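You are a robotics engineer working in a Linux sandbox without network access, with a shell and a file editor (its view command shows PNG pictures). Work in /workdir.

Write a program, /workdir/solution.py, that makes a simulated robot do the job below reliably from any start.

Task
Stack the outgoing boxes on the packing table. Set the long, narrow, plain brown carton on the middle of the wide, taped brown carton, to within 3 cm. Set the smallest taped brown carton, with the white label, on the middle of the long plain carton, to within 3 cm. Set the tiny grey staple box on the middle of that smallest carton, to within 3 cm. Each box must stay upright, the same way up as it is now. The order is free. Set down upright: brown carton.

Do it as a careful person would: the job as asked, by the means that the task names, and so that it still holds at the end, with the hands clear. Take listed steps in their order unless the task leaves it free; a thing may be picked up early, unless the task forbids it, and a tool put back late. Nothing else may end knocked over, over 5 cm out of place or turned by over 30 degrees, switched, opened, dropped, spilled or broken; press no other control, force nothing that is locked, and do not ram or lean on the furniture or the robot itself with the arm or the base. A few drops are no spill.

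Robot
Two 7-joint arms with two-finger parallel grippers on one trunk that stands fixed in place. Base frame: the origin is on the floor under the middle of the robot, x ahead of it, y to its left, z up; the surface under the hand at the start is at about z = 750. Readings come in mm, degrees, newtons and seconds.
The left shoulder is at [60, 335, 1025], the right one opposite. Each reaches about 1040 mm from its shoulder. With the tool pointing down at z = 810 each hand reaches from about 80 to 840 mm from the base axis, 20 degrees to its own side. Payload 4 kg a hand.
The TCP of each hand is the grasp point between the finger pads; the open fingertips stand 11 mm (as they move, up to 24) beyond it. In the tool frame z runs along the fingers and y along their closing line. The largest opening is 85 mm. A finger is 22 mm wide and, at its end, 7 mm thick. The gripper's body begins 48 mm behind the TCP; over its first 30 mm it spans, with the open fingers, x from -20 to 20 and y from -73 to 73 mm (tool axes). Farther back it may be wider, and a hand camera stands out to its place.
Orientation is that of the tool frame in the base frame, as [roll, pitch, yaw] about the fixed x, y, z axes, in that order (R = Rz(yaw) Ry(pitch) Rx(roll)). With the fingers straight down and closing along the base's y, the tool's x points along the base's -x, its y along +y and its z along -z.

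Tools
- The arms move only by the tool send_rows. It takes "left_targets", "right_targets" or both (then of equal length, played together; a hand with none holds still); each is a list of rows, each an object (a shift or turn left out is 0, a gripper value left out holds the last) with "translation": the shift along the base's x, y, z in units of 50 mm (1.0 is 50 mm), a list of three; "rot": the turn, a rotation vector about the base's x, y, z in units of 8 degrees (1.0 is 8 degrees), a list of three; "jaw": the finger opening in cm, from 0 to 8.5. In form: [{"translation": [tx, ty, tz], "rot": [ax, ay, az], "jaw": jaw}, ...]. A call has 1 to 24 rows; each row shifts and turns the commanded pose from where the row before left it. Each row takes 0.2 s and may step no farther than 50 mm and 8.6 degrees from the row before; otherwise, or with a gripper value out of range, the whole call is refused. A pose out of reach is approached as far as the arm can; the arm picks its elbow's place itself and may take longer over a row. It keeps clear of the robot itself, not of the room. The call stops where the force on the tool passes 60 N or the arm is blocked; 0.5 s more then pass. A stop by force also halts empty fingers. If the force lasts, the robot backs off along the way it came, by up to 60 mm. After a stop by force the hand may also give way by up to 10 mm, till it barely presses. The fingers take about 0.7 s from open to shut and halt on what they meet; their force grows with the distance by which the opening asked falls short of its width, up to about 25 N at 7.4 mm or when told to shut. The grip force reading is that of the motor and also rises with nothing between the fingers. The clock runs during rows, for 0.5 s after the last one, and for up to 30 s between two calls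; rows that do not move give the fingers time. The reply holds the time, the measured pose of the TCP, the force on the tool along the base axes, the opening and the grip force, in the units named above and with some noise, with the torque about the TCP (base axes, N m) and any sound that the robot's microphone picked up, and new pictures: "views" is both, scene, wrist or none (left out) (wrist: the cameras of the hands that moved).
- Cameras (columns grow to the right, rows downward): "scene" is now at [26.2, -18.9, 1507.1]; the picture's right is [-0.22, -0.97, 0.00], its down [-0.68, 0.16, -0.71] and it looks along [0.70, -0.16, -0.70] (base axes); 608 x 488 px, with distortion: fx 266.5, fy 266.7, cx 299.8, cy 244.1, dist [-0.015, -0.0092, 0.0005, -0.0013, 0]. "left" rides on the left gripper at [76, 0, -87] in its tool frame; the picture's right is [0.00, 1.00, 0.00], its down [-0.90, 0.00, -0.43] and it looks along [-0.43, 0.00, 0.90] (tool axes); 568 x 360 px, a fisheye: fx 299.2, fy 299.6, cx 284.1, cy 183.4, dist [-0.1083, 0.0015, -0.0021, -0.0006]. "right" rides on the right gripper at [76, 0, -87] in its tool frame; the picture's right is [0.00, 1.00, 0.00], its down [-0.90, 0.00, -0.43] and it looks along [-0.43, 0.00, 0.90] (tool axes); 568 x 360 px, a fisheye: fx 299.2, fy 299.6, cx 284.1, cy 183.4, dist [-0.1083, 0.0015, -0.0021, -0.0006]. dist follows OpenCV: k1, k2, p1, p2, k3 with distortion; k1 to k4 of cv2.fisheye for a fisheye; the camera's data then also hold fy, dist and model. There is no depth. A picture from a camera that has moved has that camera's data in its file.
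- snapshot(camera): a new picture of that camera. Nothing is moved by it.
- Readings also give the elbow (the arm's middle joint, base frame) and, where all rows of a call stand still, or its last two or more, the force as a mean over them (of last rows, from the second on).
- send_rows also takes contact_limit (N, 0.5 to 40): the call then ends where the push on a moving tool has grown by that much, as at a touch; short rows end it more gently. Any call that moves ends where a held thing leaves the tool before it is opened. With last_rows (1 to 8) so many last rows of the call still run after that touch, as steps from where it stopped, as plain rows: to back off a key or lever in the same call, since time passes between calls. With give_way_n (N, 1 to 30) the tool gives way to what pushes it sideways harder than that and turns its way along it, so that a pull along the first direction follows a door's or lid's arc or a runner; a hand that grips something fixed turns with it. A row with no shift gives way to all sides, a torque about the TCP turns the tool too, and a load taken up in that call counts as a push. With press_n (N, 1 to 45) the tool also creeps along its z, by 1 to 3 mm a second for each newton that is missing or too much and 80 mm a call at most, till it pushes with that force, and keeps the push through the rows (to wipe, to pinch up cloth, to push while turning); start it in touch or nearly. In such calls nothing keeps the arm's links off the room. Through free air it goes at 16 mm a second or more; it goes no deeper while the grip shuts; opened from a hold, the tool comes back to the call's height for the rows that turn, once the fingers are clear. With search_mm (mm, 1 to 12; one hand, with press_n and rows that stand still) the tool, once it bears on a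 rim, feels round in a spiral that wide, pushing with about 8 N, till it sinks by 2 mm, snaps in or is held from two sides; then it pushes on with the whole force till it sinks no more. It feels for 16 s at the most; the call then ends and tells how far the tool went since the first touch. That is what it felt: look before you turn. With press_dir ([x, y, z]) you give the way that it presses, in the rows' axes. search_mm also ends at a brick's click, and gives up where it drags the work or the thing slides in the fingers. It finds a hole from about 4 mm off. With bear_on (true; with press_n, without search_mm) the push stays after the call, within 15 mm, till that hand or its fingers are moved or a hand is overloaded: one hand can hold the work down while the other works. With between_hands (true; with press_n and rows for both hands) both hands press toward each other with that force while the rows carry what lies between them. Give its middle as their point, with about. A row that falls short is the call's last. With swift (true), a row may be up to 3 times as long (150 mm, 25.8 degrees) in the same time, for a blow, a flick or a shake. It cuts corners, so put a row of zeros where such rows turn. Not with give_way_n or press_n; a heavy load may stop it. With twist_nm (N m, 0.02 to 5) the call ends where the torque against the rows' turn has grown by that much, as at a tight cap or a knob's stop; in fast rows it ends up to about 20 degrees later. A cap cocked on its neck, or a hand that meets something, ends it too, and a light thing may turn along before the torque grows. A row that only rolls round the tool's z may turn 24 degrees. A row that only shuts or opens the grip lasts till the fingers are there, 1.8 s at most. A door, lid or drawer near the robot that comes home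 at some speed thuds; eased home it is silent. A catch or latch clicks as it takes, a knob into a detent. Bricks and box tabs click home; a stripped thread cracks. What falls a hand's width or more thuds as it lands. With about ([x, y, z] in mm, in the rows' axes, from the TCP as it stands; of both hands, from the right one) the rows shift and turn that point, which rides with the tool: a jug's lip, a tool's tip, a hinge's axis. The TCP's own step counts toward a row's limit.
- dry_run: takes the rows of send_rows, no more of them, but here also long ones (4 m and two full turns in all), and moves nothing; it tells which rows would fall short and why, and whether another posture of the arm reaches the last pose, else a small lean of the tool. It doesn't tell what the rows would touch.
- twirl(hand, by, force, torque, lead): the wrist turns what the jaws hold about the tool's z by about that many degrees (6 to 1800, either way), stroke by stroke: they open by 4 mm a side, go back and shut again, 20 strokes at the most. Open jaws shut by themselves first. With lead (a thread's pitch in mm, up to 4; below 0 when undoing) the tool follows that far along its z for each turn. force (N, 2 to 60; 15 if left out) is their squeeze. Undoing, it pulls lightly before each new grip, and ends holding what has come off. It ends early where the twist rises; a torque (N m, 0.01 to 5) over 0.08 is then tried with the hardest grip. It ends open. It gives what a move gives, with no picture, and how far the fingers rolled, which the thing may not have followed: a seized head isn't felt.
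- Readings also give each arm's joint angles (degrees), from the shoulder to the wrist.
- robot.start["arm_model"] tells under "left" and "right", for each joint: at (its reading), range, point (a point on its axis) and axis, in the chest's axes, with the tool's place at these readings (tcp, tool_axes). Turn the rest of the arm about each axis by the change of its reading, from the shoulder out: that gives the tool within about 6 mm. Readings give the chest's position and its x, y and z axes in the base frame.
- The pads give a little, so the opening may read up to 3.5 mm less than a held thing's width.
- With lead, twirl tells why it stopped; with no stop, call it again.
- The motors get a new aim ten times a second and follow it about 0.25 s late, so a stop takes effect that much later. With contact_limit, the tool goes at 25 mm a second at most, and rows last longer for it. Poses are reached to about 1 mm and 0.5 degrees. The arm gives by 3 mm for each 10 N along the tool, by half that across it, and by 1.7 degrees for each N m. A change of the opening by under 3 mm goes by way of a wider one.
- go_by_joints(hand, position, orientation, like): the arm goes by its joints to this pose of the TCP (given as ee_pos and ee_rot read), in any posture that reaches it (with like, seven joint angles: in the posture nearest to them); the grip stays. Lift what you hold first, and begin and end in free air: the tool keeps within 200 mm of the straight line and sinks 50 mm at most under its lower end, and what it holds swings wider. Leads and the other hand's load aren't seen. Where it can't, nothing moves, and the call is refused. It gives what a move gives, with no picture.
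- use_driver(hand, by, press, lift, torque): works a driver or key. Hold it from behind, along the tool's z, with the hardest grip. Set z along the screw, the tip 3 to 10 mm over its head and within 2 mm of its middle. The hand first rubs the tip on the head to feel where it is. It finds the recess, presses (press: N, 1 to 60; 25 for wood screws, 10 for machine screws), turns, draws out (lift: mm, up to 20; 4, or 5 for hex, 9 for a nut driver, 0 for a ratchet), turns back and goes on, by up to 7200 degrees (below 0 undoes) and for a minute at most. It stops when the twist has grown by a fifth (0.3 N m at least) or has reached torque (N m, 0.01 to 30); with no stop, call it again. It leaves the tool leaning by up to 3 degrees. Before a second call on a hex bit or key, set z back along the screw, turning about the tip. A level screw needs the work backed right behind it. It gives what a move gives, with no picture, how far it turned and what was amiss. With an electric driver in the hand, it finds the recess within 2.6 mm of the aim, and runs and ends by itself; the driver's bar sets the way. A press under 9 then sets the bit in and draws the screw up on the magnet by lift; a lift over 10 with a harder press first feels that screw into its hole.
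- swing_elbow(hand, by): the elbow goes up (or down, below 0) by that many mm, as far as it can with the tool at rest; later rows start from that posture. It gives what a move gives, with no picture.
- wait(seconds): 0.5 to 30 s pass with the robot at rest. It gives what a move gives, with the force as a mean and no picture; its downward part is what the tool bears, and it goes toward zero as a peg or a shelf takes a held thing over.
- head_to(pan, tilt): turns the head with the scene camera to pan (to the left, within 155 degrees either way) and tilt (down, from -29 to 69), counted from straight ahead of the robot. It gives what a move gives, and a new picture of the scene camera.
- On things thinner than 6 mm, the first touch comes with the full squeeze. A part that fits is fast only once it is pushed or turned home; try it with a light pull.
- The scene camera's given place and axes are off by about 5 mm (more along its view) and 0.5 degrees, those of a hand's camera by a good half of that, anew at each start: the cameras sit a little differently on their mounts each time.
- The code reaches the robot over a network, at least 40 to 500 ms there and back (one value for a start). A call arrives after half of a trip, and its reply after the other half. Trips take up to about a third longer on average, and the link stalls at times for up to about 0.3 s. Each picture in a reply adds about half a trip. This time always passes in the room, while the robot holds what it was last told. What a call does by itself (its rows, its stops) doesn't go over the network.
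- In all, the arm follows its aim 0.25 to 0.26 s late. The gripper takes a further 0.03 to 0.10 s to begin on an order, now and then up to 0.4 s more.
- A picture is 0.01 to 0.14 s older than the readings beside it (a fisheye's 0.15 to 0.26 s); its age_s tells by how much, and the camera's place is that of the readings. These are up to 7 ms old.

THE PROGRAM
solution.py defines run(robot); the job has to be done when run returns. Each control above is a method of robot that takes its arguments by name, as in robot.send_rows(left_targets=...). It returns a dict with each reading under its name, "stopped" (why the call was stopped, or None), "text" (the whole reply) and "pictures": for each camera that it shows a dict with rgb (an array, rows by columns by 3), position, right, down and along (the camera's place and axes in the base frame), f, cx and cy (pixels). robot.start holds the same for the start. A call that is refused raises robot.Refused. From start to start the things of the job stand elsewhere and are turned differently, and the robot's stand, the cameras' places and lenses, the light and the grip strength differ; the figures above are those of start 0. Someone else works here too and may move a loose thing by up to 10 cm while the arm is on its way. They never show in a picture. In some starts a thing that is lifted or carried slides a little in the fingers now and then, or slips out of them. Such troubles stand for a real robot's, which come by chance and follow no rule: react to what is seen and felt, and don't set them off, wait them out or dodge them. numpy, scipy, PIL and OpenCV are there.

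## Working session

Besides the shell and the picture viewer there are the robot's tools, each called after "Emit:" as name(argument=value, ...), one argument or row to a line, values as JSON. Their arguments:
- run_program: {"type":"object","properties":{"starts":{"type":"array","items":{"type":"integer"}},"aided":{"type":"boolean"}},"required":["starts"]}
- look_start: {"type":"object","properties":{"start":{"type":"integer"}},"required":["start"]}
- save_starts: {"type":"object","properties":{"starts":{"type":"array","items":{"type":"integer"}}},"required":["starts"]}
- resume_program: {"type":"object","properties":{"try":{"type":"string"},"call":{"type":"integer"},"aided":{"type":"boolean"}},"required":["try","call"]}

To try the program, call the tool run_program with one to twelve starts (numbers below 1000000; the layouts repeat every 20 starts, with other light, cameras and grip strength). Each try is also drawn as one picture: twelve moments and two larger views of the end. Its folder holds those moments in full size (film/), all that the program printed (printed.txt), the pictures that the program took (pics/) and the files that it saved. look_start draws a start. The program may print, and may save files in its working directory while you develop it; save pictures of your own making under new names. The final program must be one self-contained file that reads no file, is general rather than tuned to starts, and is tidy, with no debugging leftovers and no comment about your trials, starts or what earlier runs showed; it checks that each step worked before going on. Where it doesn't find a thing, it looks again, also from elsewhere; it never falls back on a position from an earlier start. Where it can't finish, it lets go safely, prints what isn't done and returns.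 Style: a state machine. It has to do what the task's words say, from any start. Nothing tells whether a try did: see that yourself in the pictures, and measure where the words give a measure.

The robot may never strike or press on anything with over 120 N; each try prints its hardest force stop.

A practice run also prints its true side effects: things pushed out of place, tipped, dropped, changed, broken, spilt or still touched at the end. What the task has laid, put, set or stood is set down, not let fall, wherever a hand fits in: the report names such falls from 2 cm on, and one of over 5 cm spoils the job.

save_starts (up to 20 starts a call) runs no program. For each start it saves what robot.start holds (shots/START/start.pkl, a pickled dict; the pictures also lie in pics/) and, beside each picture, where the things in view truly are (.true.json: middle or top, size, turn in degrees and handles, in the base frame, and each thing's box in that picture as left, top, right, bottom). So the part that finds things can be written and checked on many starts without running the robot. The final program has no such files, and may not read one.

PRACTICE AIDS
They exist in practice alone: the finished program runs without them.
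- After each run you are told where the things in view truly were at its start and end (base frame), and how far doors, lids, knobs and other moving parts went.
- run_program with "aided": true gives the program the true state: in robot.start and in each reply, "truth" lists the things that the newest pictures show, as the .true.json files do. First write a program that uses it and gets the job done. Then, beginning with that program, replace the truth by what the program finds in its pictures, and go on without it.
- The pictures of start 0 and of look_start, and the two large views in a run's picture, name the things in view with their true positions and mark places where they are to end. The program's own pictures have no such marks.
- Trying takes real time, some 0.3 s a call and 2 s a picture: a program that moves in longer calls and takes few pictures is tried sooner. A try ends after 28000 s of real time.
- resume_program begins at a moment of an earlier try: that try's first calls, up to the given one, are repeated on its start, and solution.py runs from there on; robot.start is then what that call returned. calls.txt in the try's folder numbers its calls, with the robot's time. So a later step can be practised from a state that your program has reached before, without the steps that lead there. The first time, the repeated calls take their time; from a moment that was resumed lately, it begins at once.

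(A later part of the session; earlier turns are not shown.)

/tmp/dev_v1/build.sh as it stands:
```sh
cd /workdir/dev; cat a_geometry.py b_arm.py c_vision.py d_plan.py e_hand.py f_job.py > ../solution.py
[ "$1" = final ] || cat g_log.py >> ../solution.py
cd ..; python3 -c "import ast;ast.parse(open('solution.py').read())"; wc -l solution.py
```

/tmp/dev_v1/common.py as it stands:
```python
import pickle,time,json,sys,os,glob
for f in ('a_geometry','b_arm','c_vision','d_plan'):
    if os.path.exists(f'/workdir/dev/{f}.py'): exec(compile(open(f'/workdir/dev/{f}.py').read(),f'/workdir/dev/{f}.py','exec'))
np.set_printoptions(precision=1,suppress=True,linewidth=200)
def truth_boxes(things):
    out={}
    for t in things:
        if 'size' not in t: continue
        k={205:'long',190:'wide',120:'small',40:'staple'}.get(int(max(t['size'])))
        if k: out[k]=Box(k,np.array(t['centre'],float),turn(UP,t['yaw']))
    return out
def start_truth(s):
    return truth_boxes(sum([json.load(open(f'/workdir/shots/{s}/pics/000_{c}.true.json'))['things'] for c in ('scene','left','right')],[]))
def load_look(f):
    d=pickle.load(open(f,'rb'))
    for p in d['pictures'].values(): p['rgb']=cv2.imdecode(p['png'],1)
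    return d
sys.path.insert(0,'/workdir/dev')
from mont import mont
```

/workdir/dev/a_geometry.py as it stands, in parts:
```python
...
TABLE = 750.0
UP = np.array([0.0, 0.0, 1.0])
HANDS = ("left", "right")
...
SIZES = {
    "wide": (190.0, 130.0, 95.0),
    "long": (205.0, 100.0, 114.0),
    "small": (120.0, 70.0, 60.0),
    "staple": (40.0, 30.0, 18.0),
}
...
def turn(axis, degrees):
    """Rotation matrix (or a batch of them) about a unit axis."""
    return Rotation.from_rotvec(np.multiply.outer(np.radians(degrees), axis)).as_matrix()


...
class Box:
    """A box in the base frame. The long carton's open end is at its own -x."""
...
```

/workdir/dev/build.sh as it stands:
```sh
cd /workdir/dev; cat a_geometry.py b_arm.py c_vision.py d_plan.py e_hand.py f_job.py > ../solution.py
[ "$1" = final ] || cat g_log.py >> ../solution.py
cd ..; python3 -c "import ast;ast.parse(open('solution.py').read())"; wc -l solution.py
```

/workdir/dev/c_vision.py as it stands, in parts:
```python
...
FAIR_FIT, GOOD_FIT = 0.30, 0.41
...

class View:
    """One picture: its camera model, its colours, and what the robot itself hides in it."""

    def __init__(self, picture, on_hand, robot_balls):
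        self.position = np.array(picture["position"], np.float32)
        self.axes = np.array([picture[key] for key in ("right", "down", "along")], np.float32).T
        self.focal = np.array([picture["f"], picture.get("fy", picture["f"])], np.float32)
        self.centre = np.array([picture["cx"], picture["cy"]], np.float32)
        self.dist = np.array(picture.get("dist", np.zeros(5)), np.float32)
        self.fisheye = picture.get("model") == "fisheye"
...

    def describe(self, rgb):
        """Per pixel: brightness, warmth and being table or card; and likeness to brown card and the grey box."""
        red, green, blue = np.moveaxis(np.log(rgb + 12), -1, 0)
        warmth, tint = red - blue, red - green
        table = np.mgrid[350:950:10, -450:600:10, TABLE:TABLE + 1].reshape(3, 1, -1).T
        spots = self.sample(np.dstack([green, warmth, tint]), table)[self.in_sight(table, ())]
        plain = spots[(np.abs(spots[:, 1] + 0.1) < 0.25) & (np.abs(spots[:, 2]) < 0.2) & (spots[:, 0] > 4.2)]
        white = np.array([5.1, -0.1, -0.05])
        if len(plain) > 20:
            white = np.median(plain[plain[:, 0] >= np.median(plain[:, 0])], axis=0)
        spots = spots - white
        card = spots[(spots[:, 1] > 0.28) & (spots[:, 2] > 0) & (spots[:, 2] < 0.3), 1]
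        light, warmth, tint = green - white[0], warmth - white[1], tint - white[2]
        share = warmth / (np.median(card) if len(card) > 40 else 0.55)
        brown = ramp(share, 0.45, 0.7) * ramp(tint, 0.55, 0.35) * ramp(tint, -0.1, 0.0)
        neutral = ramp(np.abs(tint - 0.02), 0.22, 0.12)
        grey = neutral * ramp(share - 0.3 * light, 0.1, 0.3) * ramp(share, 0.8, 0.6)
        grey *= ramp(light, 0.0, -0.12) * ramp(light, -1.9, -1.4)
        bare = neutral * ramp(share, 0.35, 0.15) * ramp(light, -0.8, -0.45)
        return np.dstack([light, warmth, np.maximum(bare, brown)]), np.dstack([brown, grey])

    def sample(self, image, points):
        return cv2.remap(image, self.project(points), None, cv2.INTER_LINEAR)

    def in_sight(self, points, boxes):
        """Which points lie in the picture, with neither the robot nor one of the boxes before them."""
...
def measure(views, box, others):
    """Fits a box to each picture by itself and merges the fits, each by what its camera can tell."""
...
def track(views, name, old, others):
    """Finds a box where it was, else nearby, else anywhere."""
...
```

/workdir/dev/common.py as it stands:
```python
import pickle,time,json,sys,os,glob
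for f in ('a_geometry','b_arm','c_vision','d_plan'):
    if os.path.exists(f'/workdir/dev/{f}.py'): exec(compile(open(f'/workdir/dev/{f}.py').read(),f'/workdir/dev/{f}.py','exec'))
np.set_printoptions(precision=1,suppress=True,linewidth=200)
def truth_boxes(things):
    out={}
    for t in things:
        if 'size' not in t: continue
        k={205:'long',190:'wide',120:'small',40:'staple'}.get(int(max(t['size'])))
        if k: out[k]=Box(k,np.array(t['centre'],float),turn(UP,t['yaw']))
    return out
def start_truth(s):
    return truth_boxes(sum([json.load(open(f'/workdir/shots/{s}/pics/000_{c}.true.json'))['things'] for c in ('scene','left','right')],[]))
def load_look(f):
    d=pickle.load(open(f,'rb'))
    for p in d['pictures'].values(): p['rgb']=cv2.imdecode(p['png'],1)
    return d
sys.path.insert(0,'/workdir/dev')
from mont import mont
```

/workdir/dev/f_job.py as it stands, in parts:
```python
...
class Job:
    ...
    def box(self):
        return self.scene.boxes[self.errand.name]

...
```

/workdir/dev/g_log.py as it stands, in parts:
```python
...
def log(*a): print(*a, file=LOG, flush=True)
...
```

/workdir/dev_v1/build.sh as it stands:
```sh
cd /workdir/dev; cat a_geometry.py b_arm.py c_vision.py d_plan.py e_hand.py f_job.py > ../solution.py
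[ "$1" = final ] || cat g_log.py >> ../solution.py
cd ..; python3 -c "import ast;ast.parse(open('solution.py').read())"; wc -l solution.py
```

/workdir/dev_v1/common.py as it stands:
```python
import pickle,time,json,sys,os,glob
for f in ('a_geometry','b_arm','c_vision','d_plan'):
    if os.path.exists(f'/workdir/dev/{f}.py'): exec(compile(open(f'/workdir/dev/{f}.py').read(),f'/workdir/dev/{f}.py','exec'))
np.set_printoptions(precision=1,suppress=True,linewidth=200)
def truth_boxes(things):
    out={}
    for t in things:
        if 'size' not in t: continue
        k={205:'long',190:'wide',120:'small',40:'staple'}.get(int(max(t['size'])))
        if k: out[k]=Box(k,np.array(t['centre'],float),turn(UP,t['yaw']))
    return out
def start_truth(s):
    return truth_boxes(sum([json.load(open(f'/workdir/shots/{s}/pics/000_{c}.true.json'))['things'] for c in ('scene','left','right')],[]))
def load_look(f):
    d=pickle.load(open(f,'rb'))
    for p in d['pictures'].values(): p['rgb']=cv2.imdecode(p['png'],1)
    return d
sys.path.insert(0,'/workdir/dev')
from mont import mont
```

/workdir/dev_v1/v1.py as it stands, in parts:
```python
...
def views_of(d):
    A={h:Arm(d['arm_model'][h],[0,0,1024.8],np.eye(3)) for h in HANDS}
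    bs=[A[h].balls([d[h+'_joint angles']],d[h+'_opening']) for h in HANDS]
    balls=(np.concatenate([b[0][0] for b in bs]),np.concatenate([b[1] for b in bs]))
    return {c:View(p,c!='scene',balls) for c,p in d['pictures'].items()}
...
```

```bash
cd /workdir; cp -r dev dev_v2 2>/dev/null; python3 - <<'EOF'
p='dev/c_vision.py'; s=open(p).read()
old=s[s.index("    def describe(self, rgb):"):s.index("        spots = spots - white")]
new='''    def describe(self, rgb):
        """Per pixel: brightness, warmth and being table or card; and likeness to brown card and the grey box."""
        red, green, blue = np.moveaxis(np.log(rgb + 12), -1, 0)
        warmth, tint = red - blue, red - green
        table = np.mgrid[350:950:10, -450:600:10, TABLE:TABLE + 1].reshape(3, 1, -1).T
        spots = self.sample(np.dstack([green, warmth, tint]), table)[self.in_sight(table, ())]
        white = table_white(spots)
'''
s=s.replace(old,new)
s=s.replace('''class View:
    """One picture''','''def table_white(spots):
    """The bare table's brightness, warmth and tint: of all that lies there, it is the brightest in blue."""
    if len(spots) < 50:
        return np.array([5.2, -0.13, -0.05])
    blue = spots @ [1, -1, 1]
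    bare = spots[blue > np.percentile(blue, 95) - 0.5]
    return np.median(bare[bare[:, 0] >= np.median(bare[:, 0])], axis=0)


class View:
    """One picture''')
open(p,'w').write(s)
EOF
cat > dev/w4.py <<'EOF'
exec(open('dev/v1.py').read().split("if __name__")[0])
# first-look detection, optionally with synthetic camera faults
mode=sys.argv[1]; part,parts=int(sys.argv[2]),int(sys.argv[3]); rng=np.random.default_rng(part)
seen=set(); fs=[]
for f in sorted(glob.glob('runs/*/look_00.pkl'))[::-1]:
    s=int(f.split('/')[1].split('start')[1])
    if s not in seen: seen.add(s); fs.append((s,f))
for s,f in fs[part::parts]:
    d=load_look(f); T=start_truth(s%20); note=''
    if d.get('tag','SURVEY')!='SURVEY': continue
    for c,p in d['pictures'].items():
        im=p['rgb'].astype(np.float32)
        if 'cast' in mode:
            k=rng.uniform(-0.35,0.3); im*=np.exp([k/2,rng.normal(0,0.04),-k/2])*np.exp(rng.uniform(-0.5,0.1)); note+=' %.2f'%k
        if 'blur' in mode:
            im=cv2.GaussianBlur(im,(0,0),rng.uniform(0.5,1.2))+rng.normal(0,rng.uniform(2,6),im.shape)
        p['rgb']=np.clip(im,0,255).astype(np.uint8)
    V=list(views_of(d).values()); B={}; line=''
    for n in SIZES:
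        r=track(V,n,None,list(B.values()))
        if r.score<FAIR_FIT: line+=' | %s NONE      '%n[:2]; continue
        B[n]=r.box; e=np.linalg.norm(r.box.pos-T[n].pos) if n in T else -1
        line+=' | %s q%.2f %s%-3.0f'%(n[:2],r.score,'e' if e<18 else 'WRONG',e)
    print('%3d'%s,line,note,flush=True)
EOF
export OMP_NUM_THREADS=1; time (timeout 570 python3 dev/w4.py none 0 2 > /tmp/a.txt & timeout 570 python3 dev/w4.py none 1 2 > /tmp/b.txt; wait); cat /tmp/a.txt /tmp/b.txt | sort -n
```

```text
  0  | wi q0.66 e6   | lo q0.66 e4   | sm q0.59 e5   | st q0.64 e8   
  1  | wi q0.58 e5   | lo q0.62 e4   | sm q0.56 e6   | st q0.63 e8   
  2  | wi q0.64 e2   | lo q0.59 e2   | sm q0.53 e3   | st q0.62 e3   
  3  | wi q0.54 e3   | lo q0.65 e2   | sm q0.56 e1   | st q0.60 e4   
  4  | wi q0.64 e4   | lo q0.61 e4   | sm q0.59 e1   | st q0.62 e4   
  5  | wi q0.56 e3   | lo q0.64 e4   | sm q0.55 e2   | st q0.48 e6   
  6  | wi q0.60 e3   | lo q0.64 e6   | sm q0.57 e2   | st q0.63 e5   
  7  | wi q0.67 e5   | lo q0.65 e3   | sm q0.58 e6   | st q0.63 e5   
  8  | wi q0.63 e2   | lo q0.65 e2   | sm q0.57 e2   | st q0.52 e1   
  9  | wi q0.68 e4   | lo q0.66 e3   | sm q0.57 e5   | st q0.60 e3   
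 10  | wi q0.63 e2   | lo q0.63 e3   | sm q0.57 e4   | st q0.58 e3   
 11  | wi q0.62 e1   | lo q0.66 e2   | sm q0.55 e1   | st q0.63 e0   
 12  | wi q0.56 e5   | lo q0.64 e3   | sm q0.61 e4   | st q0.61 e5   
 13  | wi q0.62 e1   | lo q0.62 e2   | sm q0.64 e2   | st q0.55 e8   
 14  | wi q0.59 e5   | lo q0.63 e4   | sm q0.52 e4   | st q0.58 e3   
 15  | wi q0.62 e5   | lo q0.63 e4   | sm q0.63 e3   | st q0.60 e6   
 16  | wi q0.55 e4   | lo q0.64 e4   | sm q0.52 e3   | st q0.63 e3   
 17  | wi q0.60 e4   | lo q0.64 e3   | sm q0.51 e3   | st q0.50 e4   
 18  | wi q0.63 e1   | lo q0.65 e4   | sm q0.62 e1   | st q0.64 e2   
 19  | wi q0.62 e2   | lo q0.58 e3   | sm q0.54 e1   | st q0.59 e2   
 23  | wi q0.59 e3   | lo q0.67 e2   | sm q0.59 e1   | st q0.63 e3   
 26  | wi q0.60 e8   | lo q0.64 e9   | sm q0.55 e7   | st q0.62 e9   
 27  | wi q0.66 e2   | lo q0.65 e3   | sm q0.58 e4   | st q0.63 e3   
 28  | wi q0.66 e3   | lo q0.62 e3   | sm q0.62 e2   | st q0.54 e3   
 29  | wi q0.69 e3   | lo q0.66 e1   | sm q0.58 e4   | st q0.61 e3   
 33  | wi q0.63 e5   | lo q0.62 e5   | sm q0.64 e4   | st q0.55 e6   
 34  | wi q0.60 e7   | lo q0.64 e6   | sm q0.53 e5   | st q0.59 e7   
 35  | wi q0.62 e4   | lo q0.64 e2   | sm q0.63 e5   | st q0.60 e4   
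 36  | wi q0.64 e4   | lo q0.66 e3   | sm q0.56 e4   | st q0.63 e6   
 37  | wi q0.63 e4   | lo q0.66 e1   | sm q0.54 e3   | st q0.56 e0   
 39  | wi q0.60 e7   | lo q0.57 e8   | sm q0.51 e4   | st q0.57 e7   
 54  | wi q0.59 e5   | lo q0.64 e4   | sm q0.51 e4   | st q0.58 e2   
212  | wi q0.62 e4   | lo q0.63 e2   | sm q0.63 e5   | st q0.63 e5   
213  | wi q0.61 e2   | lo q0.60 e2   | sm q0.62 e3   | st q0.56 e6   
214  | wi q0.61 e2   | lo q0.65 e2   | sm q0.53 e2   | st q0.58 e0   
215  | wi q0.63 e4   | lo q0.64 e3   | sm q0.64 e3   | st q0.61 e4   
216  | wi q0.62 e2   | lo q0.63 e1   | sm q0.53 e3   | st q0.61 e1   
217  | wi q0.60 e5   | lo q0.65 e4   | sm q0.54 e6   | st q0.54 e4   
218  | wi q0.57 e6   | lo q0.61 e6   | sm q0.55 e4   | st q0.62 e6   
219  | wi q0.62 e4   | lo q0.58 e6   | sm q0.54 e2   | st q0.59 e3   
220  | wi q0.66 e2   | lo q0.65 e3   | sm q0.56 e0   | st q0.62 e2   
221  | wi q0.58 e5   | lo q0.60 e4   | sm q0.55 e6   | st q0.63 e5   
222  | wi q0.62 e5   | lo q0.55 e5   | sm q0.52 e9   | st q0.62 e5   
223  | wi q0.55 e3   | lo q0.64 e3   | sm q0.57 e0   | st q0.57 e4   
300  | wi q0.67 e1   | lo q0.66 e1   | sm q0.56 e3   | st q0.61 e1   
302  | wi q0.65 e4   | lo q0.61 e5   | sm q0.54 e4   | st q0.59 e7   
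306  | wi q0.58 e6   | lo q0.64 e6   | sm q0.55 e7   | st q0.62 e7   
309  | wi q0.64 e6   | lo q0.63 e5   | sm q0.53 e6   | st q0.58 e3   
310  | wi q0.60 e1   | lo q0.62 e2   | sm q0.57 e3   | st q0.56 e4   
313  | wi q0.59 e2   | lo q0.56 e0   | sm q0.62 e0   | st q0.53 e2   
314  | wi q0.64 e8   | lo q0.67 e7   | sm q0.55 e7   | st q0.60 e9   
315  | wi q0.64 e3   | lo q0.65 e2   | sm q0.64 e2   | st q0.60 e3   
317  | wi q0.66 e1   | lo q0.67 e3   | sm q0.55 e2   | st q0.56 e6   
319  | wi q0.64 e6   | lo q0.58 e6   | sm q0.57 e5   | st q0.61 e9   
334  | wi q0.59 e5   | lo q0.64 e4   | sm q0.51 e3   | st q0.57 e2   
337  | wi q0.56 e5   | lo q0.63 e2   | sm q0.50 e6   | st q0.51 e5   
409  | wi q0.68 e3   | lo q0.65 e2   | sm q0.58 e4   | st q0.60 e4   
410  | wi q0.57 e4   | lo q0.60 e5   | sm q0.57 e6   | st q0.56 e5   
412  | wi q0.60 e6   | lo q0.62 e4   | sm q0.58 e4   | st q0.60 e4   
413  | wi q0.60 e6   | lo q0.58 e7   | sm q0.61 e3   | st q0.54 e4   
414  | wi q0.59 e5   | lo q0.64 e4   | sm q0.52 e4   | st q0.58 e4   
415  | wi q0.60 e1   | lo q0.63 e3   | sm q0.62 e4   | st q0.59 e2   
416  | wi q0.63 e3   | lo q0.66 e3   | sm q0.56 e3   | st q0.64 e5   
417  | wi q0.64 e4   | lo q0.67 e3   | sm q0.52 e5   | st q0.53 e4   
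418  | wi q0.56 e1   | lo q0.62 e1   | sm q0.58 e4   | st q0.62 e4   
419  | wi q0.62 e5   | lo q0.59 e7   | sm q0.53 e2   | st q0.58 e4   
434  | wi q0.50 e6   | lo q0.54 e4   | sm q0.48 e3   | st q0.51 e6   
454  | wi q0.61 e1   | lo q0.66 e2   | sm q0.55 e2   | st q0.60 e3   
real	3m33.844s
user	6m52.867s
sys	0m4.573s
```

```bash
cd /workdir; python3 - <<'EOF'
exec(open('dev/v1.py').read().split("if __name__")[0])
for run in ('017_start434','017_start414'):
    d=load_look(f'runs/{run}/look_00.pkl'); V=views_of(d); T=start_truth(14)
    for c,v in V.items():
        print(run,c,[ '%s q%.2f v%.2f'%(n,(r:=measure([v],T[n],[b for m,b in T.items() if m!=n])).quality,r.in_sight) for n in T])
d=load_look('runs/017_start434/look_00.pkl'); V=views_of(d); v=V['scene']
a=d['pictures']['scene']['rgb'][130:330,100:460,::-1]; l=v.likeness
b=(np.dstack([l[...,1],v.tones[...,2]*0.3,l[...,0]])*255).astype(np.uint8)[130:330,100:460]
cv2.imwrite('pics/w434b.png',cv2.resize(np.vstack([a,b]),None,fx=3,fy=3,interpolation=cv2.INTER_CUBIC))
EOF
export OMP_NUM_THREADS=1; time (timeout 500 python3 dev/w4.py cast 0 2 > /tmp/a.txt & timeout 500 python3 dev/w4.py castblur 1 2 > /tmp/b.txt; wait); echo cast; cat /tmp/a.txt; echo cast+blur; cat /tmp/b.txt
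```

```text
017_start434 scene ['long q0.76 v1.00', 'wide q0.64 v1.00', 'small q0.56 v1.00', 'staple q0.50 v0.78']
017_start434 left ['long q0.55 v0.85', 'wide q0.45 v1.00', 'small q0.56 v1.00', 'staple q0.59 v1.00']
017_start434 right ['long q0.57 v1.00', 'wide q0.58 v1.00', 'small q0.50 v1.00', 'staple q0.58 v0.77']
017_start414 scene ['long q0.78 v1.00', 'wide q0.64 v1.00', 'small q0.59 v1.00', 'staple q0.54 v0.72']
017_start414 left ['long q0.71 v0.86', 'wide q0.59 v1.00', 'small q0.66 v1.00', 'staple q0.69 v1.00']
017_start414 right ['long q0.66 v1.00', 'wide q0.72 v1.00', 'small q0.51 v1.00', 'staple q0.66 v0.72']
cast
454  | wi q0.61 e1   | lo q0.66 e2   | sm q0.55 e2   | st q0.60 e3    0.06 -0.34 0.04
419  | wi q0.61 e5   | lo q0.58 e7   | sm q0.52 e2   | st q0.58 e3    0.26 0.21 -0.24
417  | wi q0.65 e4   | lo q0.67 e3   | sm q0.52 e5   | st q0.54 e3    -0.16 -0.27 0.05
415  | wi q0.59 e1   | lo q0.62 e3   | sm q0.61 e3   | st q0.58 e2    0.29 0.10 0.12
413  | wi q0.60 e6   | lo q0.58 e7   | sm q0.61 e3   | st q0.54 e4    -0.03 -0.12 0.04
410  | wi q0.56 e5   | lo q0.57 e5   | sm q0.56 e6   | st q0.50 e4    0.23 -0.30 -0.19
337  | wi q0.56 e5   | lo q0.62 e2   | sm q0.50 e6   | st q0.49 e6    -0.13 0.17 -0.09
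319  | wi q0.64 e7   | lo q0.57 e6   | sm q0.55 e5   | st q0.54 e10   0.03 -0.22 -0.28
315  | wi q0.50 e5   | lo q0.57 e2   | sm q0.60 e2   | st q0.42 e6    -0.06 -0.07 0.27
313  | wi q0.60 e2   | lo q0.56 e1   | sm q0.62 e0   | st q0.53 e1    -0.03 -0.08 0.26
309  | wi q0.61 e6   | lo q0.62 e5   | sm q0.47 e8   | st q0.54 e4    0.25 0.21 -0.25
302  | wi q0.65 e4   | lo q0.60 e6   | sm q0.53 e4   | st q0.54 e6    0.18 0.17 0.00
  9  | wi q0.68 e4   | lo q0.66 e3   | sm q0.58 e5   | st q0.60 e3    -0.32 -0.33 0.14
  5  | wi q0.51 e3   | lo q0.63 e3   | sm q0.53 e3   | st NONE        -0.31 -0.13 0.02
  3  | wi q0.52 e3   | lo q0.63 e2   | sm q0.55 e1   | st q0.59 e4    0.23 -0.16 0.18
 19  | wi q0.61 e2   | lo q0.56 e3   | sm q0.53 e1   | st q0.59 e2    -0.08 0.27 0.04
 12  | wi q0.56 e6   | lo q0.63 e2   | sm q0.60 e4   | st q0.60 e5    -0.09 0.18 -0.34
  1  | wi q0.58 e5   | lo q0.62 e3   | sm q0.56 e6   | st q0.63 e7    0.07 0.26 -0.31
  6  | wi q0.60 e4   | lo q0.64 e5   | sm q0.57 e2   | st q0.63 e5    -0.03 -0.15 0.22
222  | wi q0.58 e5   | lo q0.50 e5   | sm q0.51 e9   | st q0.61 e5    0.30 0.22 0.27
220  | wi q0.65 e2   | lo q0.64 e2   | sm q0.56 e1   | st q0.62 e2    0.21 0.09 -0.09
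218  | wi q0.57 e6   | lo q0.61 e6   | sm q0.55 e4   | st q0.62 e6    0.03 -0.01 0.02
216  | wi q0.61 e2   | lo q0.63 e1   | sm q0.51 e3   | st q0.60 e1    0.29 -0.23 0.03
214  | wi q0.62 e1   | lo q0.65 e2   | sm q0.54 e3   | st q0.59 e0    -0.30 -0.31 -0.09
212  | wi q0.62 e4   | lo q0.63 e2   | sm q0.62 e5   | st q0.63 e5    0.24 -0.27 0.21
 39  | wi q0.60 e7   | lo q0.57 e8   | sm q0.51 e3   | st q0.57 e7    -0.24 0.11 0.16
 36  | wi q0.63 e4   | lo q0.66 e3   | sm q0.55 e4   | st q0.62 e6    -0.22 0.29 0.17
 34  | wi q0.61 e7   | lo q0.65 e6   | sm q0.54 e5   | st q0.60 e7    0.04 -0.31 -0.14
 29  | wi q0.69 e3   | lo q0.66 e1   | sm q0.58 e4   | st q0.61 e3    -0.03 -0.29 0.17
 27  | wi q0.66 e2   | lo q0.63 e3   | sm q0.56 e3   | st q0.53 e2    -0.20 0.00 -0.35
 23  | wi q0.58 e3   | lo q0.66 e2   | sm q0.59 e1   | st q0.62 e3    -0.26 0.29 0.29
 17  | wi q0.57 e4   | lo q0.63 e3   | sm q0.50 e3   | st q0.49 e5    0.14 0.21 0.15
 18  | wi q0.63 e1   | lo q0.65 e4   | sm q0.62 e1   | st q0.64 e2    -0.10 -0.07 -0.27
 15  | wi q0.62 e5   | lo q0.63 e4   | sm q0.63 e3   | st q0.60 e6    0.19 -0.32 0.19
cast+blur
434  | wi q0.44 e6   | lo q0.49 e6   | sm q0.44 e4   | st q0.46 e6    -0.02 -0.29 0.24
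418  | wi q0.55 e1   | lo q0.59 e2   | sm q0.56 e4   | st q0.59 e5    -0.22 -0.22 0.06
416  | wi q0.57 e4   | lo q0.62 e3   | sm q0.51 e3   | st q0.58 e5    -0.16 0.00 0.19
414  | wi q0.47 e6   | lo q0.55 e5   | sm q0.45 e4   | st q0.51 e4    0.26 0.17 -0.27
412  | wi q0.55 e5   | lo q0.58 e4   | sm q0.54 e3   | st q0.52 e4    0.10 -0.06 -0.25
409  | wi q0.62 e4   | lo q0.60 e2   | sm q0.53 e3   | st q0.52 e5    -0.14 -0.23 0.10
334  | wi q0.53 e6   | lo q0.58 e5   | sm q0.44 e2   | st q0.52 e2    -0.20 0.25 -0.24
317  | wi q0.60 e1   | lo q0.63 e2   | sm q0.52 e3   | st q0.52 e7    0.16 0.11 -0.25
314  | wi q0.58 e10  | lo q0.64 e8   | sm q0.51 e6   | st q0.57 e6    -0.10 -0.29 0.20
310  | wi q0.52 e1   | lo q0.57 e2   | sm q0.53 e4   | st q0.52 e4    0.21 0.23 -0.17
306  | wi q0.52 e8   | lo q0.59 e7   | sm q0.50 e7   | st q0.56 e6    -0.01 0.24 -0.18
300  | wi q0.63 e1   | lo q0.62 e1   | sm q0.52 e3   | st q0.56 e1    0.24 -0.24 0.28
  7  | wi q0.63 e5   | lo q0.62 e3   | sm q0.55 e6   | st q0.58 e5    0.12 -0.15 -0.29
  4  | wi q0.59 e4   | lo q0.57 e4   | sm q0.55 e2   | st q0.57 e4    -0.03 -0.20 -0.05
  2  | wi q0.58 e2   | lo q0.54 e3   | sm q0.49 e3   | st q0.58 e3    0.05 0.26 0.21
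 13  | wi q0.53 e2   | lo q0.55 e3   | sm q0.53 e2   | st q0.50 e7    -0.00 0.13 0.15
 10  | wi q0.56 e3   | lo q0.58 e4   | sm q0.52 e4   | st q0.53 e2    0.24 -0.05 0.19
  0  | wi q0.62 e7   | lo q0.62 e4   | sm q0.53 e5   | st q0.58 e9    -0.28 0.06 0.21
223  | wi q0.52 e3   | lo q0.61 e3   | sm q0.53 e0   | st q0.53 e4    -0.20 -0.25 -0.31
221  | wi q0.54 e4   | lo q0.57 e4   | sm q0.49 e6   | st q0.59 e4    0.26 -0.15 -0.15
219  | wi q0.54 e7   | lo q0.52 e9   | sm q0.49 e2   | st q0.54 e3    0.19 0.26 -0.23
217  | wi q0.57 e6   | lo q0.63 e4   | sm q0.52 e7   | st q0.51 e4    -0.20 -0.00 -0.20
215  | wi q0.57 e4   | lo q0.60 e3   | sm q0.57 e3   | st q0.56 e3    0.30 0.05 -0.34
213  | wi q0.55 e4   | lo q0.55 e2   | sm q0.57 e3   | st q0.52 e6    -0.25 -0.05 0.09
 54  | wi q0.55 e6   | lo q0.60 e5   | sm q0.48 e4   | st q0.55 e2    0.17 -0.16 0.04
 37  | wi q0.55 e3   | lo q0.61 e1   | sm q0.50 e4   | st q0.50 e2    0.19 0.17 -0.06
 35  | wi q0.56 e2   | lo q0.60 e2   | sm q0.57 e6   | st q0.53 e5    -0.00 -0.32 0.28
 33  | wi q0.57 e6   | lo q0.55 e5   | sm q0.56 e4   | st q0.50 e7    0.19 0.30 0.11
 28  | wi q0.64 e4   | lo q0.60 e3   | sm q0.59 e2   | st q0.51 e3    -0.27 -0.21 -0.29
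 26  | wi q0.53 e8   | lo q0.58 e10  | sm q0.49 e8   | st q0.56 e9    -0.03 0.22 -0.20
  8  | wi q0.57 e3   | lo q0.58 e2   | sm q0.51 e2   | st q0.47 e2    -0.01 0.04 0.05
 14  | wi q0.52 e6   | lo q0.56 e4   | sm q0.47 e5   | st NONE        0.22 -0.21 -0.21
 16  | wi q0.52 e4   | lo q0.60 e5   | sm q0.46 e2   | st q0.56 e4    -0.19 0.29 -0.27
 11  | wi q0.58 e1   | lo q0.63 e1   | sm q0.51 e1   | st q0.58 e0    0.00 -0.13 -0.09
real	3m24.786s
user	6m26.732s
sys	0m3.889s
```

View /workdir/pics/w434b.png

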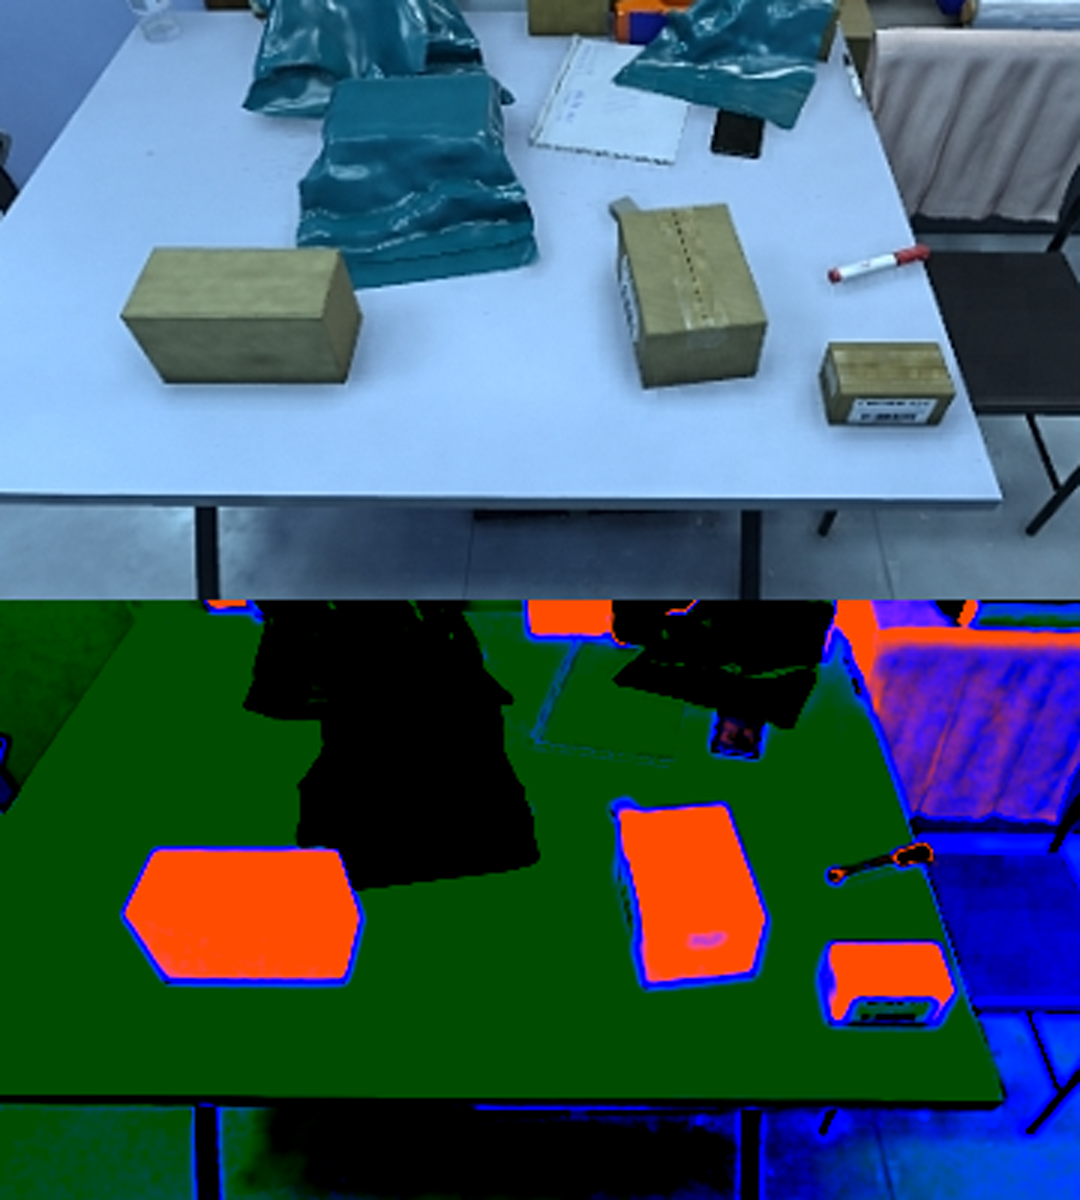

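```bash
cd /workdir; cat > dev/w5.py <<'EOF'
exec(open('dev/v1.py').read().split("if __name__")[0])
part,parts=int(sys.argv[1]),int(sys.argv[2]); rng=np.random.default_rng(part); mode=sys.argv[3]
runs=sorted(glob.glob('runs/017_*')+glob.glob('runs/013_*')+glob.glob('runs/011_*'))[part::parts]
for r in runs:
    line=''
    for f in sorted(glob.glob(r+'/look_*.pkl')):
        d=pickle.load(open(f,'rb'))
        if not d['tag'].startswith('SURVEY') or 'long' not in d['belief'] or d['belief']['long'][0][2]<850: continue
        d=load_look(f)
        if mode=='blur':
          for c,p in d['pictures'].items():
            im=p['rgb'].astype(np.float32); k=rng.uniform(-0.3,0.25); im*=np.exp([k/2,rng.normal(0,0.04),-k/2])*np.exp(rng.uniform(-0.5,0.1))
            im=cv2.GaussianBlur(im,(0,0),rng.uniform(0.5,1.2))+rng.normal(0,rng.uniform(2,6),im.shape); p['rgb']=np.clip(im,0,255).astype(np.uint8)
        V=list(views_of(d).values()); B={n:Box(n,*v) for n,v in d['belief'].items()}
        line+=' |'+''.join(' %s %.2f'%(n[:2],measure(V,B[n],[b for m,b in B.items() if m!=n]).score) for n in SIZES if n in B)
    print(r,line,flush=True)
EOF
export OMP_NUM_THREADS=1; (timeout 500 python3 dev/w5.py 0 1 none > /tmp/a.txt & timeout 500 python3 dev/w5.py 0 1 blur > /tmp/b.txt; wait); cat /tmp/a.txt; echo blur; cat /tmp/b.txt
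```

```text
runs/011_start23  | wi 0.55 lo 0.62 sm 0.59 st 0.47 | wi 0.52 lo 0.57 sm 0.56 st 0.54
runs/011_start26  | wi 0.51 lo 0.63 sm 0.55 st 0.40 | wi 0.51 lo 0.59 sm 0.61 st 0.50
runs/011_start27  | wi 0.61 lo 0.62 sm 0.59 st 0.51 | wi 0.60 lo 0.55 sm 0.58 st 0.52
runs/011_start28  | wi 0.62 lo 0.63 sm 0.60 st 0.54 | wi 0.60 lo 0.58 sm 0.59 st 0.53
runs/011_start29  | wi 0.64 lo 0.63 sm 0.57 st 0.50 | wi 0.63 lo 0.60 sm 0.60 st 0.53
runs/011_start33  | wi 0.57 lo 0.64 sm 0.64 st 0.55 | wi 0.50 lo 0.59 sm 0.59 st 0.52
runs/011_start34  | wi 0.51 lo 0.66 sm 0.52 st 0.54 | wi 0.51 lo 0.62 sm 0.58 st 0.50
runs/011_start35  | wi 0.54 lo 0.64 sm 0.62 st 0.55 | wi 0.52 lo 0.60 sm 0.58 st 0.46
runs/011_start36  | wi 0.59 lo 0.64 sm 0.54 st 0.45 | wi 0.58 lo 0.59 sm 0.60 st 0.49
runs/011_start37  | wi 0.54 lo 0.66 sm 0.47 st 0.57 | wi 0.53 lo 0.62 sm 0.56 st 0.51
runs/011_start39  | wi 0.54 lo 0.62 sm 0.50 st 0.42 | wi 0.53 lo 0.59 sm 0.58 st 0.46
runs/011_start54  | wi 0.50 lo 0.65 sm 0.51 st 0.52 | wi 0.52 lo 0.62 sm 0.59 st 0.45
runs/013_start212  | wi 0.60 lo 0.60 sm 0.59 st 0.52 | wi 0.59 lo 0.58 sm 0.62 st 0.55
runs/013_start213  | wi 0.54 lo 0.66 sm 0.62 st 0.55 | wi 0.50 lo 0.62 sm 0.60 st 0.53
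runs/013_start214  | wi 0.54 lo 0.66 sm 0.53 st 0.48 | wi 0.53 lo 0.62 sm 0.60 st 0.50
runs/013_start215  | wi 0.51 lo 0.65 sm 0.62 st 0.57 | wi 0.51 lo 0.59 sm 0.60 st 0.49
runs/013_start216  | wi 0.59 lo 0.63 sm 0.52 st 0.42 | wi 0.57 lo 0.57 sm 0.58 st 0.49
runs/013_start217  | wi 0.48 lo 0.64 sm 0.47 st 0.57 | wi 0.47 lo 0.60 sm 0.57 st 0.52
runs/013_start218  | wi 0.49 lo 0.59 sm 0.52 st 0.39 | wi 0.49 lo 0.57 sm 0.60 st 0.55
runs/013_start219  | wi 0.55 lo 0.63 sm 0.53 st 0.43 | wi 0.56 lo 0.58 sm 0.56 st 0.48
runs/013_start220  | wi 0.62 lo 0.61 sm 0.55 st 0.49 | wi 0.60 lo 0.54 sm 0.57 st 0.45
runs/013_start221  | wi 0.53 lo 0.59 sm 0.52 st 0.43 | wi 0.51 lo 0.52 sm 0.60 st 0.52
runs/013_start222  | wi 0.60 lo 0.59 sm 0.54 st 0.42 | wi 0.61 lo 0.52 sm 0.56 st 0.53
runs/013_start223  | wi 0.52 lo 0.59 sm 0.55 st 0.46 | wi 0.49 lo 0.55 sm 0.57 st 0.52
runs/017_start409  | wi 0.62 lo 0.61 sm 0.56 st 0.51 | wi 0.62 lo 0.56 sm 0.59 st 0.52
runs/017_start410  | wi 0.47 lo 0.63 sm 0.50 st 0.54 | wi 0.49 lo 0.58 sm 0.59 st 0.53
runs/017_start412  | wi 0.55 lo 0.59 sm 0.53 st 0.52 | wi 0.57 lo 0.57 sm 0.59 st 0.53
runs/017_start413  | wi 0.52 lo 0.62 sm 0.60 st 0.53 | wi 0.50 lo 0.58 sm 0.56 st 0.48
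runs/017_start414  | wi 0.51 lo 0.66 sm 0.50 st 0.50 | wi 0.51 lo 0.63 sm 0.58 st 0.49
runs/017_start415  | wi 0.54 lo 0.63 sm 0.61 st 0.54 | wi 0.52 lo 0.59 sm 0.57 st 0.44
runs/017_start416  | wi 0.59 lo 0.65 sm 0.55 st 0.47 | wi 0.57 lo 0.61 sm 0.62 st 0.51
runs/017_start417  | wi 0.56 lo 0.66 sm 0.46 st 0.56 | wi 0.55 lo 0.63 sm 0.58 st 0.52
runs/017_start418  | wi 0.49 lo 0.60 sm 0.54 st 0.39 | wi 0.49 lo 0.57 sm 0.60 st 0.57
runs/017_start419  | wi 0.54 lo 0.64 sm 0.52 st 0.43 | wi 0.54 lo 0.60 sm 0.58 st 0.48
runs/017_start434  | wi 0.39 lo 0.62 sm 0.47 st 0.51 | wi 0.38 lo 0.58 sm 0.57 st 0.49
runs/017_start454  | wi 0.55 lo 0.66 sm 0.54 st 0.51 | wi 0.54 lo 0.63 sm 0.61 st 0.55
blur
runs/011_start23  | wi 0.47 lo 0.58 sm 0.54 st 0.40 | wi 0.49 lo 0.54 sm 0.55 st 0.51
runs/011_start26  | wi 0.46 lo 0.59 sm 0.49 st 0.36 | wi 0.46 lo 0.56 sm 0.56 st 0.46
runs/011_start27  | wi 0.55 lo 0.59 sm 0.53 st 0.47 | wi 0.52 lo 0.52 sm 0.54 st 0.46
runs/011_start28  | wi 0.58 lo 0.60 sm 0.57 st 0.48 | wi 0.51 lo 0.55 sm 0.54 st 0.47
runs/011_start29  | wi 0.56 lo 0.59 sm 0.52 st 0.44 | wi 0.60 lo 0.58 sm 0.58 st 0.52
runs/011_start33  | wi 0.53 lo 0.62 sm 0.59 st 0.50 | wi 0.44 lo 0.55 sm 0.55 st 0.47
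runs/011_start34  | wi 0.43 lo 0.62 sm 0.47 st 0.51 | wi 0.47 lo 0.58 sm 0.55 st 0.46
runs/011_start35  | wi 0.44 lo 0.59 sm 0.53 st 0.48 | wi 0.46 lo 0.55 sm 0.53 st 0.39
runs/011_start36  | wi 0.54 lo 0.61 sm 0.50 st 0.41 | wi 0.53 lo 0.56 sm 0.58 st 0.43
runs/011_start37  | wi 0.47 lo 0.60 sm 0.43 st 0.47 | wi 0.48 lo 0.59 sm 0.54 st 0.47
runs/011_start39  | wi 0.50 lo 0.60 sm 0.48 st 0.39 | wi 0.47 lo 0.53 sm 0.52 st 0.42
runs/011_start54  | wi 0.44 lo 0.61 sm 0.44 st 0.49 | wi 0.46 lo 0.58 sm 0.55 st 0.44
runs/013_start212  | wi 0.58 lo 0.59 sm 0.57 st 0.48 | wi 0.52 lo 0.56 sm 0.60 st 0.51
runs/013_start213  | wi 0.49 lo 0.63 sm 0.56 st 0.49 | wi 0.48 lo 0.59 sm 0.58 st 0.48
runs/013_start214  | wi 0.46 lo 0.62 sm 0.47 st 0.45 | wi 0.47 lo 0.59 sm 0.56 st 0.46
runs/013_start215  | wi 0.47 lo 0.60 sm 0.56 st 0.51 | wi 0.47 lo 0.56 sm 0.57 st 0.44
runs/013_start216  | wi 0.52 lo 0.58 sm 0.47 st 0.37 | wi 0.50 lo 0.52 sm 0.54 st 0.41
runs/013_start217  | wi 0.46 lo 0.60 sm 0.46 st 0.50 | wi 0.43 lo 0.56 sm 0.54 st 0.48
runs/013_start218  | wi 0.46 lo 0.56 sm 0.49 st 0.33 | wi 0.41 lo 0.53 sm 0.56 st 0.51
runs/013_start219  | wi 0.52 lo 0.59 sm 0.49 st 0.41 | wi 0.47 lo 0.53 sm 0.52 st 0.43
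runs/013_start220  | wi 0.57 lo 0.58 sm 0.50 st 0.47 | wi 0.52 lo 0.52 sm 0.56 st 0.43
runs/013_start221  | wi 0.48 lo 0.56 sm 0.49 st 0.40 | wi 0.48 lo 0.50 sm 0.58 st 0.45
runs/013_start222  | wi 0.55 lo 0.56 sm 0.50 st 0.41 | wi 0.57 lo 0.52 sm 0.53 st 0.48
runs/013_start223  | wi 0.43 lo 0.55 sm 0.50 st 0.43 | wi 0.44 lo 0.54 sm 0.55 st 0.47
runs/017_start409  | wi 0.59 lo 0.59 sm 0.52 st 0.46 | wi 0.56 lo 0.54 sm 0.54 st 0.49
runs/017_start410  | wi 0.41 lo 0.56 sm 0.47 st 0.48 | wi 0.45 lo 0.55 sm 0.56 st 0.43
runs/017_start412  | wi 0.50 lo 0.56 sm 0.49 st 0.46 | wi 0.53 lo 0.55 sm 0.56 st 0.50
runs/017_start413  | wi 0.48 lo 0.60 sm 0.56 st 0.50 | wi 0.48 lo 0.55 sm 0.54 st 0.42
runs/017_start414  | wi 0.48 lo 0.64 sm 0.47 st 0.47 | wi 0.44 lo 0.59 sm 0.52 st 0.43
runs/017_start415  | wi 0.50 lo 0.60 sm 0.57 st 0.49 | wi 0.48 lo 0.55 sm 0.54 st 0.42
runs/017_start416  | wi 0.50 lo 0.60 sm 0.50 st 0.41 | wi 0.50 lo 0.55 sm 0.57 st 0.46
runs/017_start417  | wi 0.49 lo 0.63 sm 0.41 st 0.51 | wi 0.51 lo 0.59 sm 0.56 st 0.47
runs/017_start418  | wi 0.48 lo 0.57 sm 0.50 st 0.37 | wi 0.45 lo 0.52 sm 0.55 st 0.50
runs/017_start419  | wi 0.50 lo 0.61 sm 0.47 st 0.40 | wi 0.49 lo 0.57 sm 0.55 st 0.44
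runs/017_start434  | wi 0.33 lo 0.56 sm 0.42 st 0.40 | wi 0.33 lo 0.53 sm 0.53 st 0.44
runs/017_start454  | wi 0.48 lo 0.63 sm 0.50 st 0.47 | wi 0.50 lo 0.62 sm 0.59 st 0.52
```

```bash
cd /workdir; cat > dev/w6.py <<'EOF'
exec(open('dev/v1.py').read().split("if __name__")[0])
out=[]
for r in sorted(glob.glob('runs/0*_start*')):
    prev=''
    for f in sorted(glob.glob(r+'/look_*.pkl')):
        d=pickle.load(open(f,'rb')); tag=d.get('tag','')
        if tag=='CLOSE_IN long' and prev==tag and 'belief' in d and 'long' in d['belief']:
            box=Box('long',*d['belief']['long'])
            h=min(HANDS,key=lambda h:np.linalg.norm(np.array(d[h+'_ee_pos'])-box.pos))
            d=load_look(f); d['pictures']={h:d['pictures'][h]}; v=views_of(d)[h]
            if (np.array(d[h+'_ee_pos'])-box.pos)@box.rot[:,0]>0: box.rot=turn(UP,180)@box.rot
            end = (np.mgrid[-1:0, -0.6:0.7:0.15, -0.6:0.7:0.15].reshape(3, 1, -1).T * box.half) @ box.rot.T + box.pos
            light = v.sample(v.tones, end)[v.in_sight(end, ()), 0]
            if len(light)>20: out.append((np.ptp(np.percentile(light,(10,90))),len(light),round(float(box.rot[1,0]),1),f))
        prev=tag
out.sort(); print(len(out))
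for o in out[:12]+out[-3:]: print('%.2f'%o[0],*o[1:])
EOF
OMP_NUM_THREADS=1 python3 dev/w6.py
```

```text
141
0.09 79 1.0 runs/015_start10/look_35.pkl
0.09 76 1.0 runs/015_start10/look_31.pkl
0.09 76 1.0 runs/015_start19/look_31.pkl
0.10 77 1.0 runs/015_start10/look_19.pkl
0.10 76 1.0 runs/015_start10/look_27.pkl
0.10 77 1.0 runs/015_start19/look_27.pkl
0.11 54 1.0 runs/016_start319/look_07.pkl
0.11 77 1.0 runs/015_start10/look_39.pkl
0.12 79 1.0 runs/015_start19/look_19.pkl
0.12 76 1.0 runs/015_start19/look_35.pkl
0.13 77 1.0 runs/015_start10/look_23.pkl
0.14 79 1.0 runs/015_start19/look_15.pkl
1.29 81 -1.0 runs/017_start409/look_07.pkl
1.29 77 -0.9 runs/014_start6/look_11.pkl
1.33 77 -1.0 runs/016_start302/look_22.pkl
```

```bash
cd /workdir; sed -i 's/out\[:12\]+out\[-3:\]/out[12:34]/' dev/w6.py; OMP_NUM_THREADS=1 python3 dev/w6.py; sh dev/build.sh final; tail -5 solution.py; awk 'length>120' solution.py | wc -l
```

```text
141
0.14 78 1.0 runs/016_start319/look_08.pkl
0.14 80 1.0 runs/016_start306/look_07.pkl
0.15 79 1.0 runs/015_start10/look_11.pkl
0.15 79 1.0 runs/015_start10/look_07.pkl
0.15 77 1.0 runs/015_start19/look_39.pkl
0.16 79 1.0 runs/015_start10/look_15.pkl
0.16 79 1.0 runs/015_start19/look_23.pkl
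0.17 79 1.0 runs/016_start310/look_07.pkl
0.72 79 -1.0 runs/016_start319/look_11.pkl
0.75 78 -1.0 runs/017_start410/look_15.pkl
0.76 79 -1.0 runs/011_start26/look_07.pkl
0.80 78 -1.0 runs/011_start34/look_07.pkl
0.80 79 -1.0 runs/016_start314/look_07.pkl
0.83 79 -1.0 runs/011_start39/look_07.pkl
0.83 79 -1.0 runs/013_start214/look_15.pkl
0.83 79 -1.0 runs/017_start410/look_19.pkl
0.84 78 -1.0 runs/011_start36/look_07.pkl
0.84 78 -1.0 runs/013_start218/look_07.pkl
0.84 79 -1.0 runs/009_start15/look_07.pkl
0.84 77 -1.0 runs/014_start2/look_07.pkl
0.85 79 -1.0 runs/014_start10/look_07.pkl
0.85 77 -1.0 runs/017_start418/look_11.pkl
1095 solution.py
            print("Done: the boxes are stacked.")


def run(robot):
    Job(robot).run()
0
```

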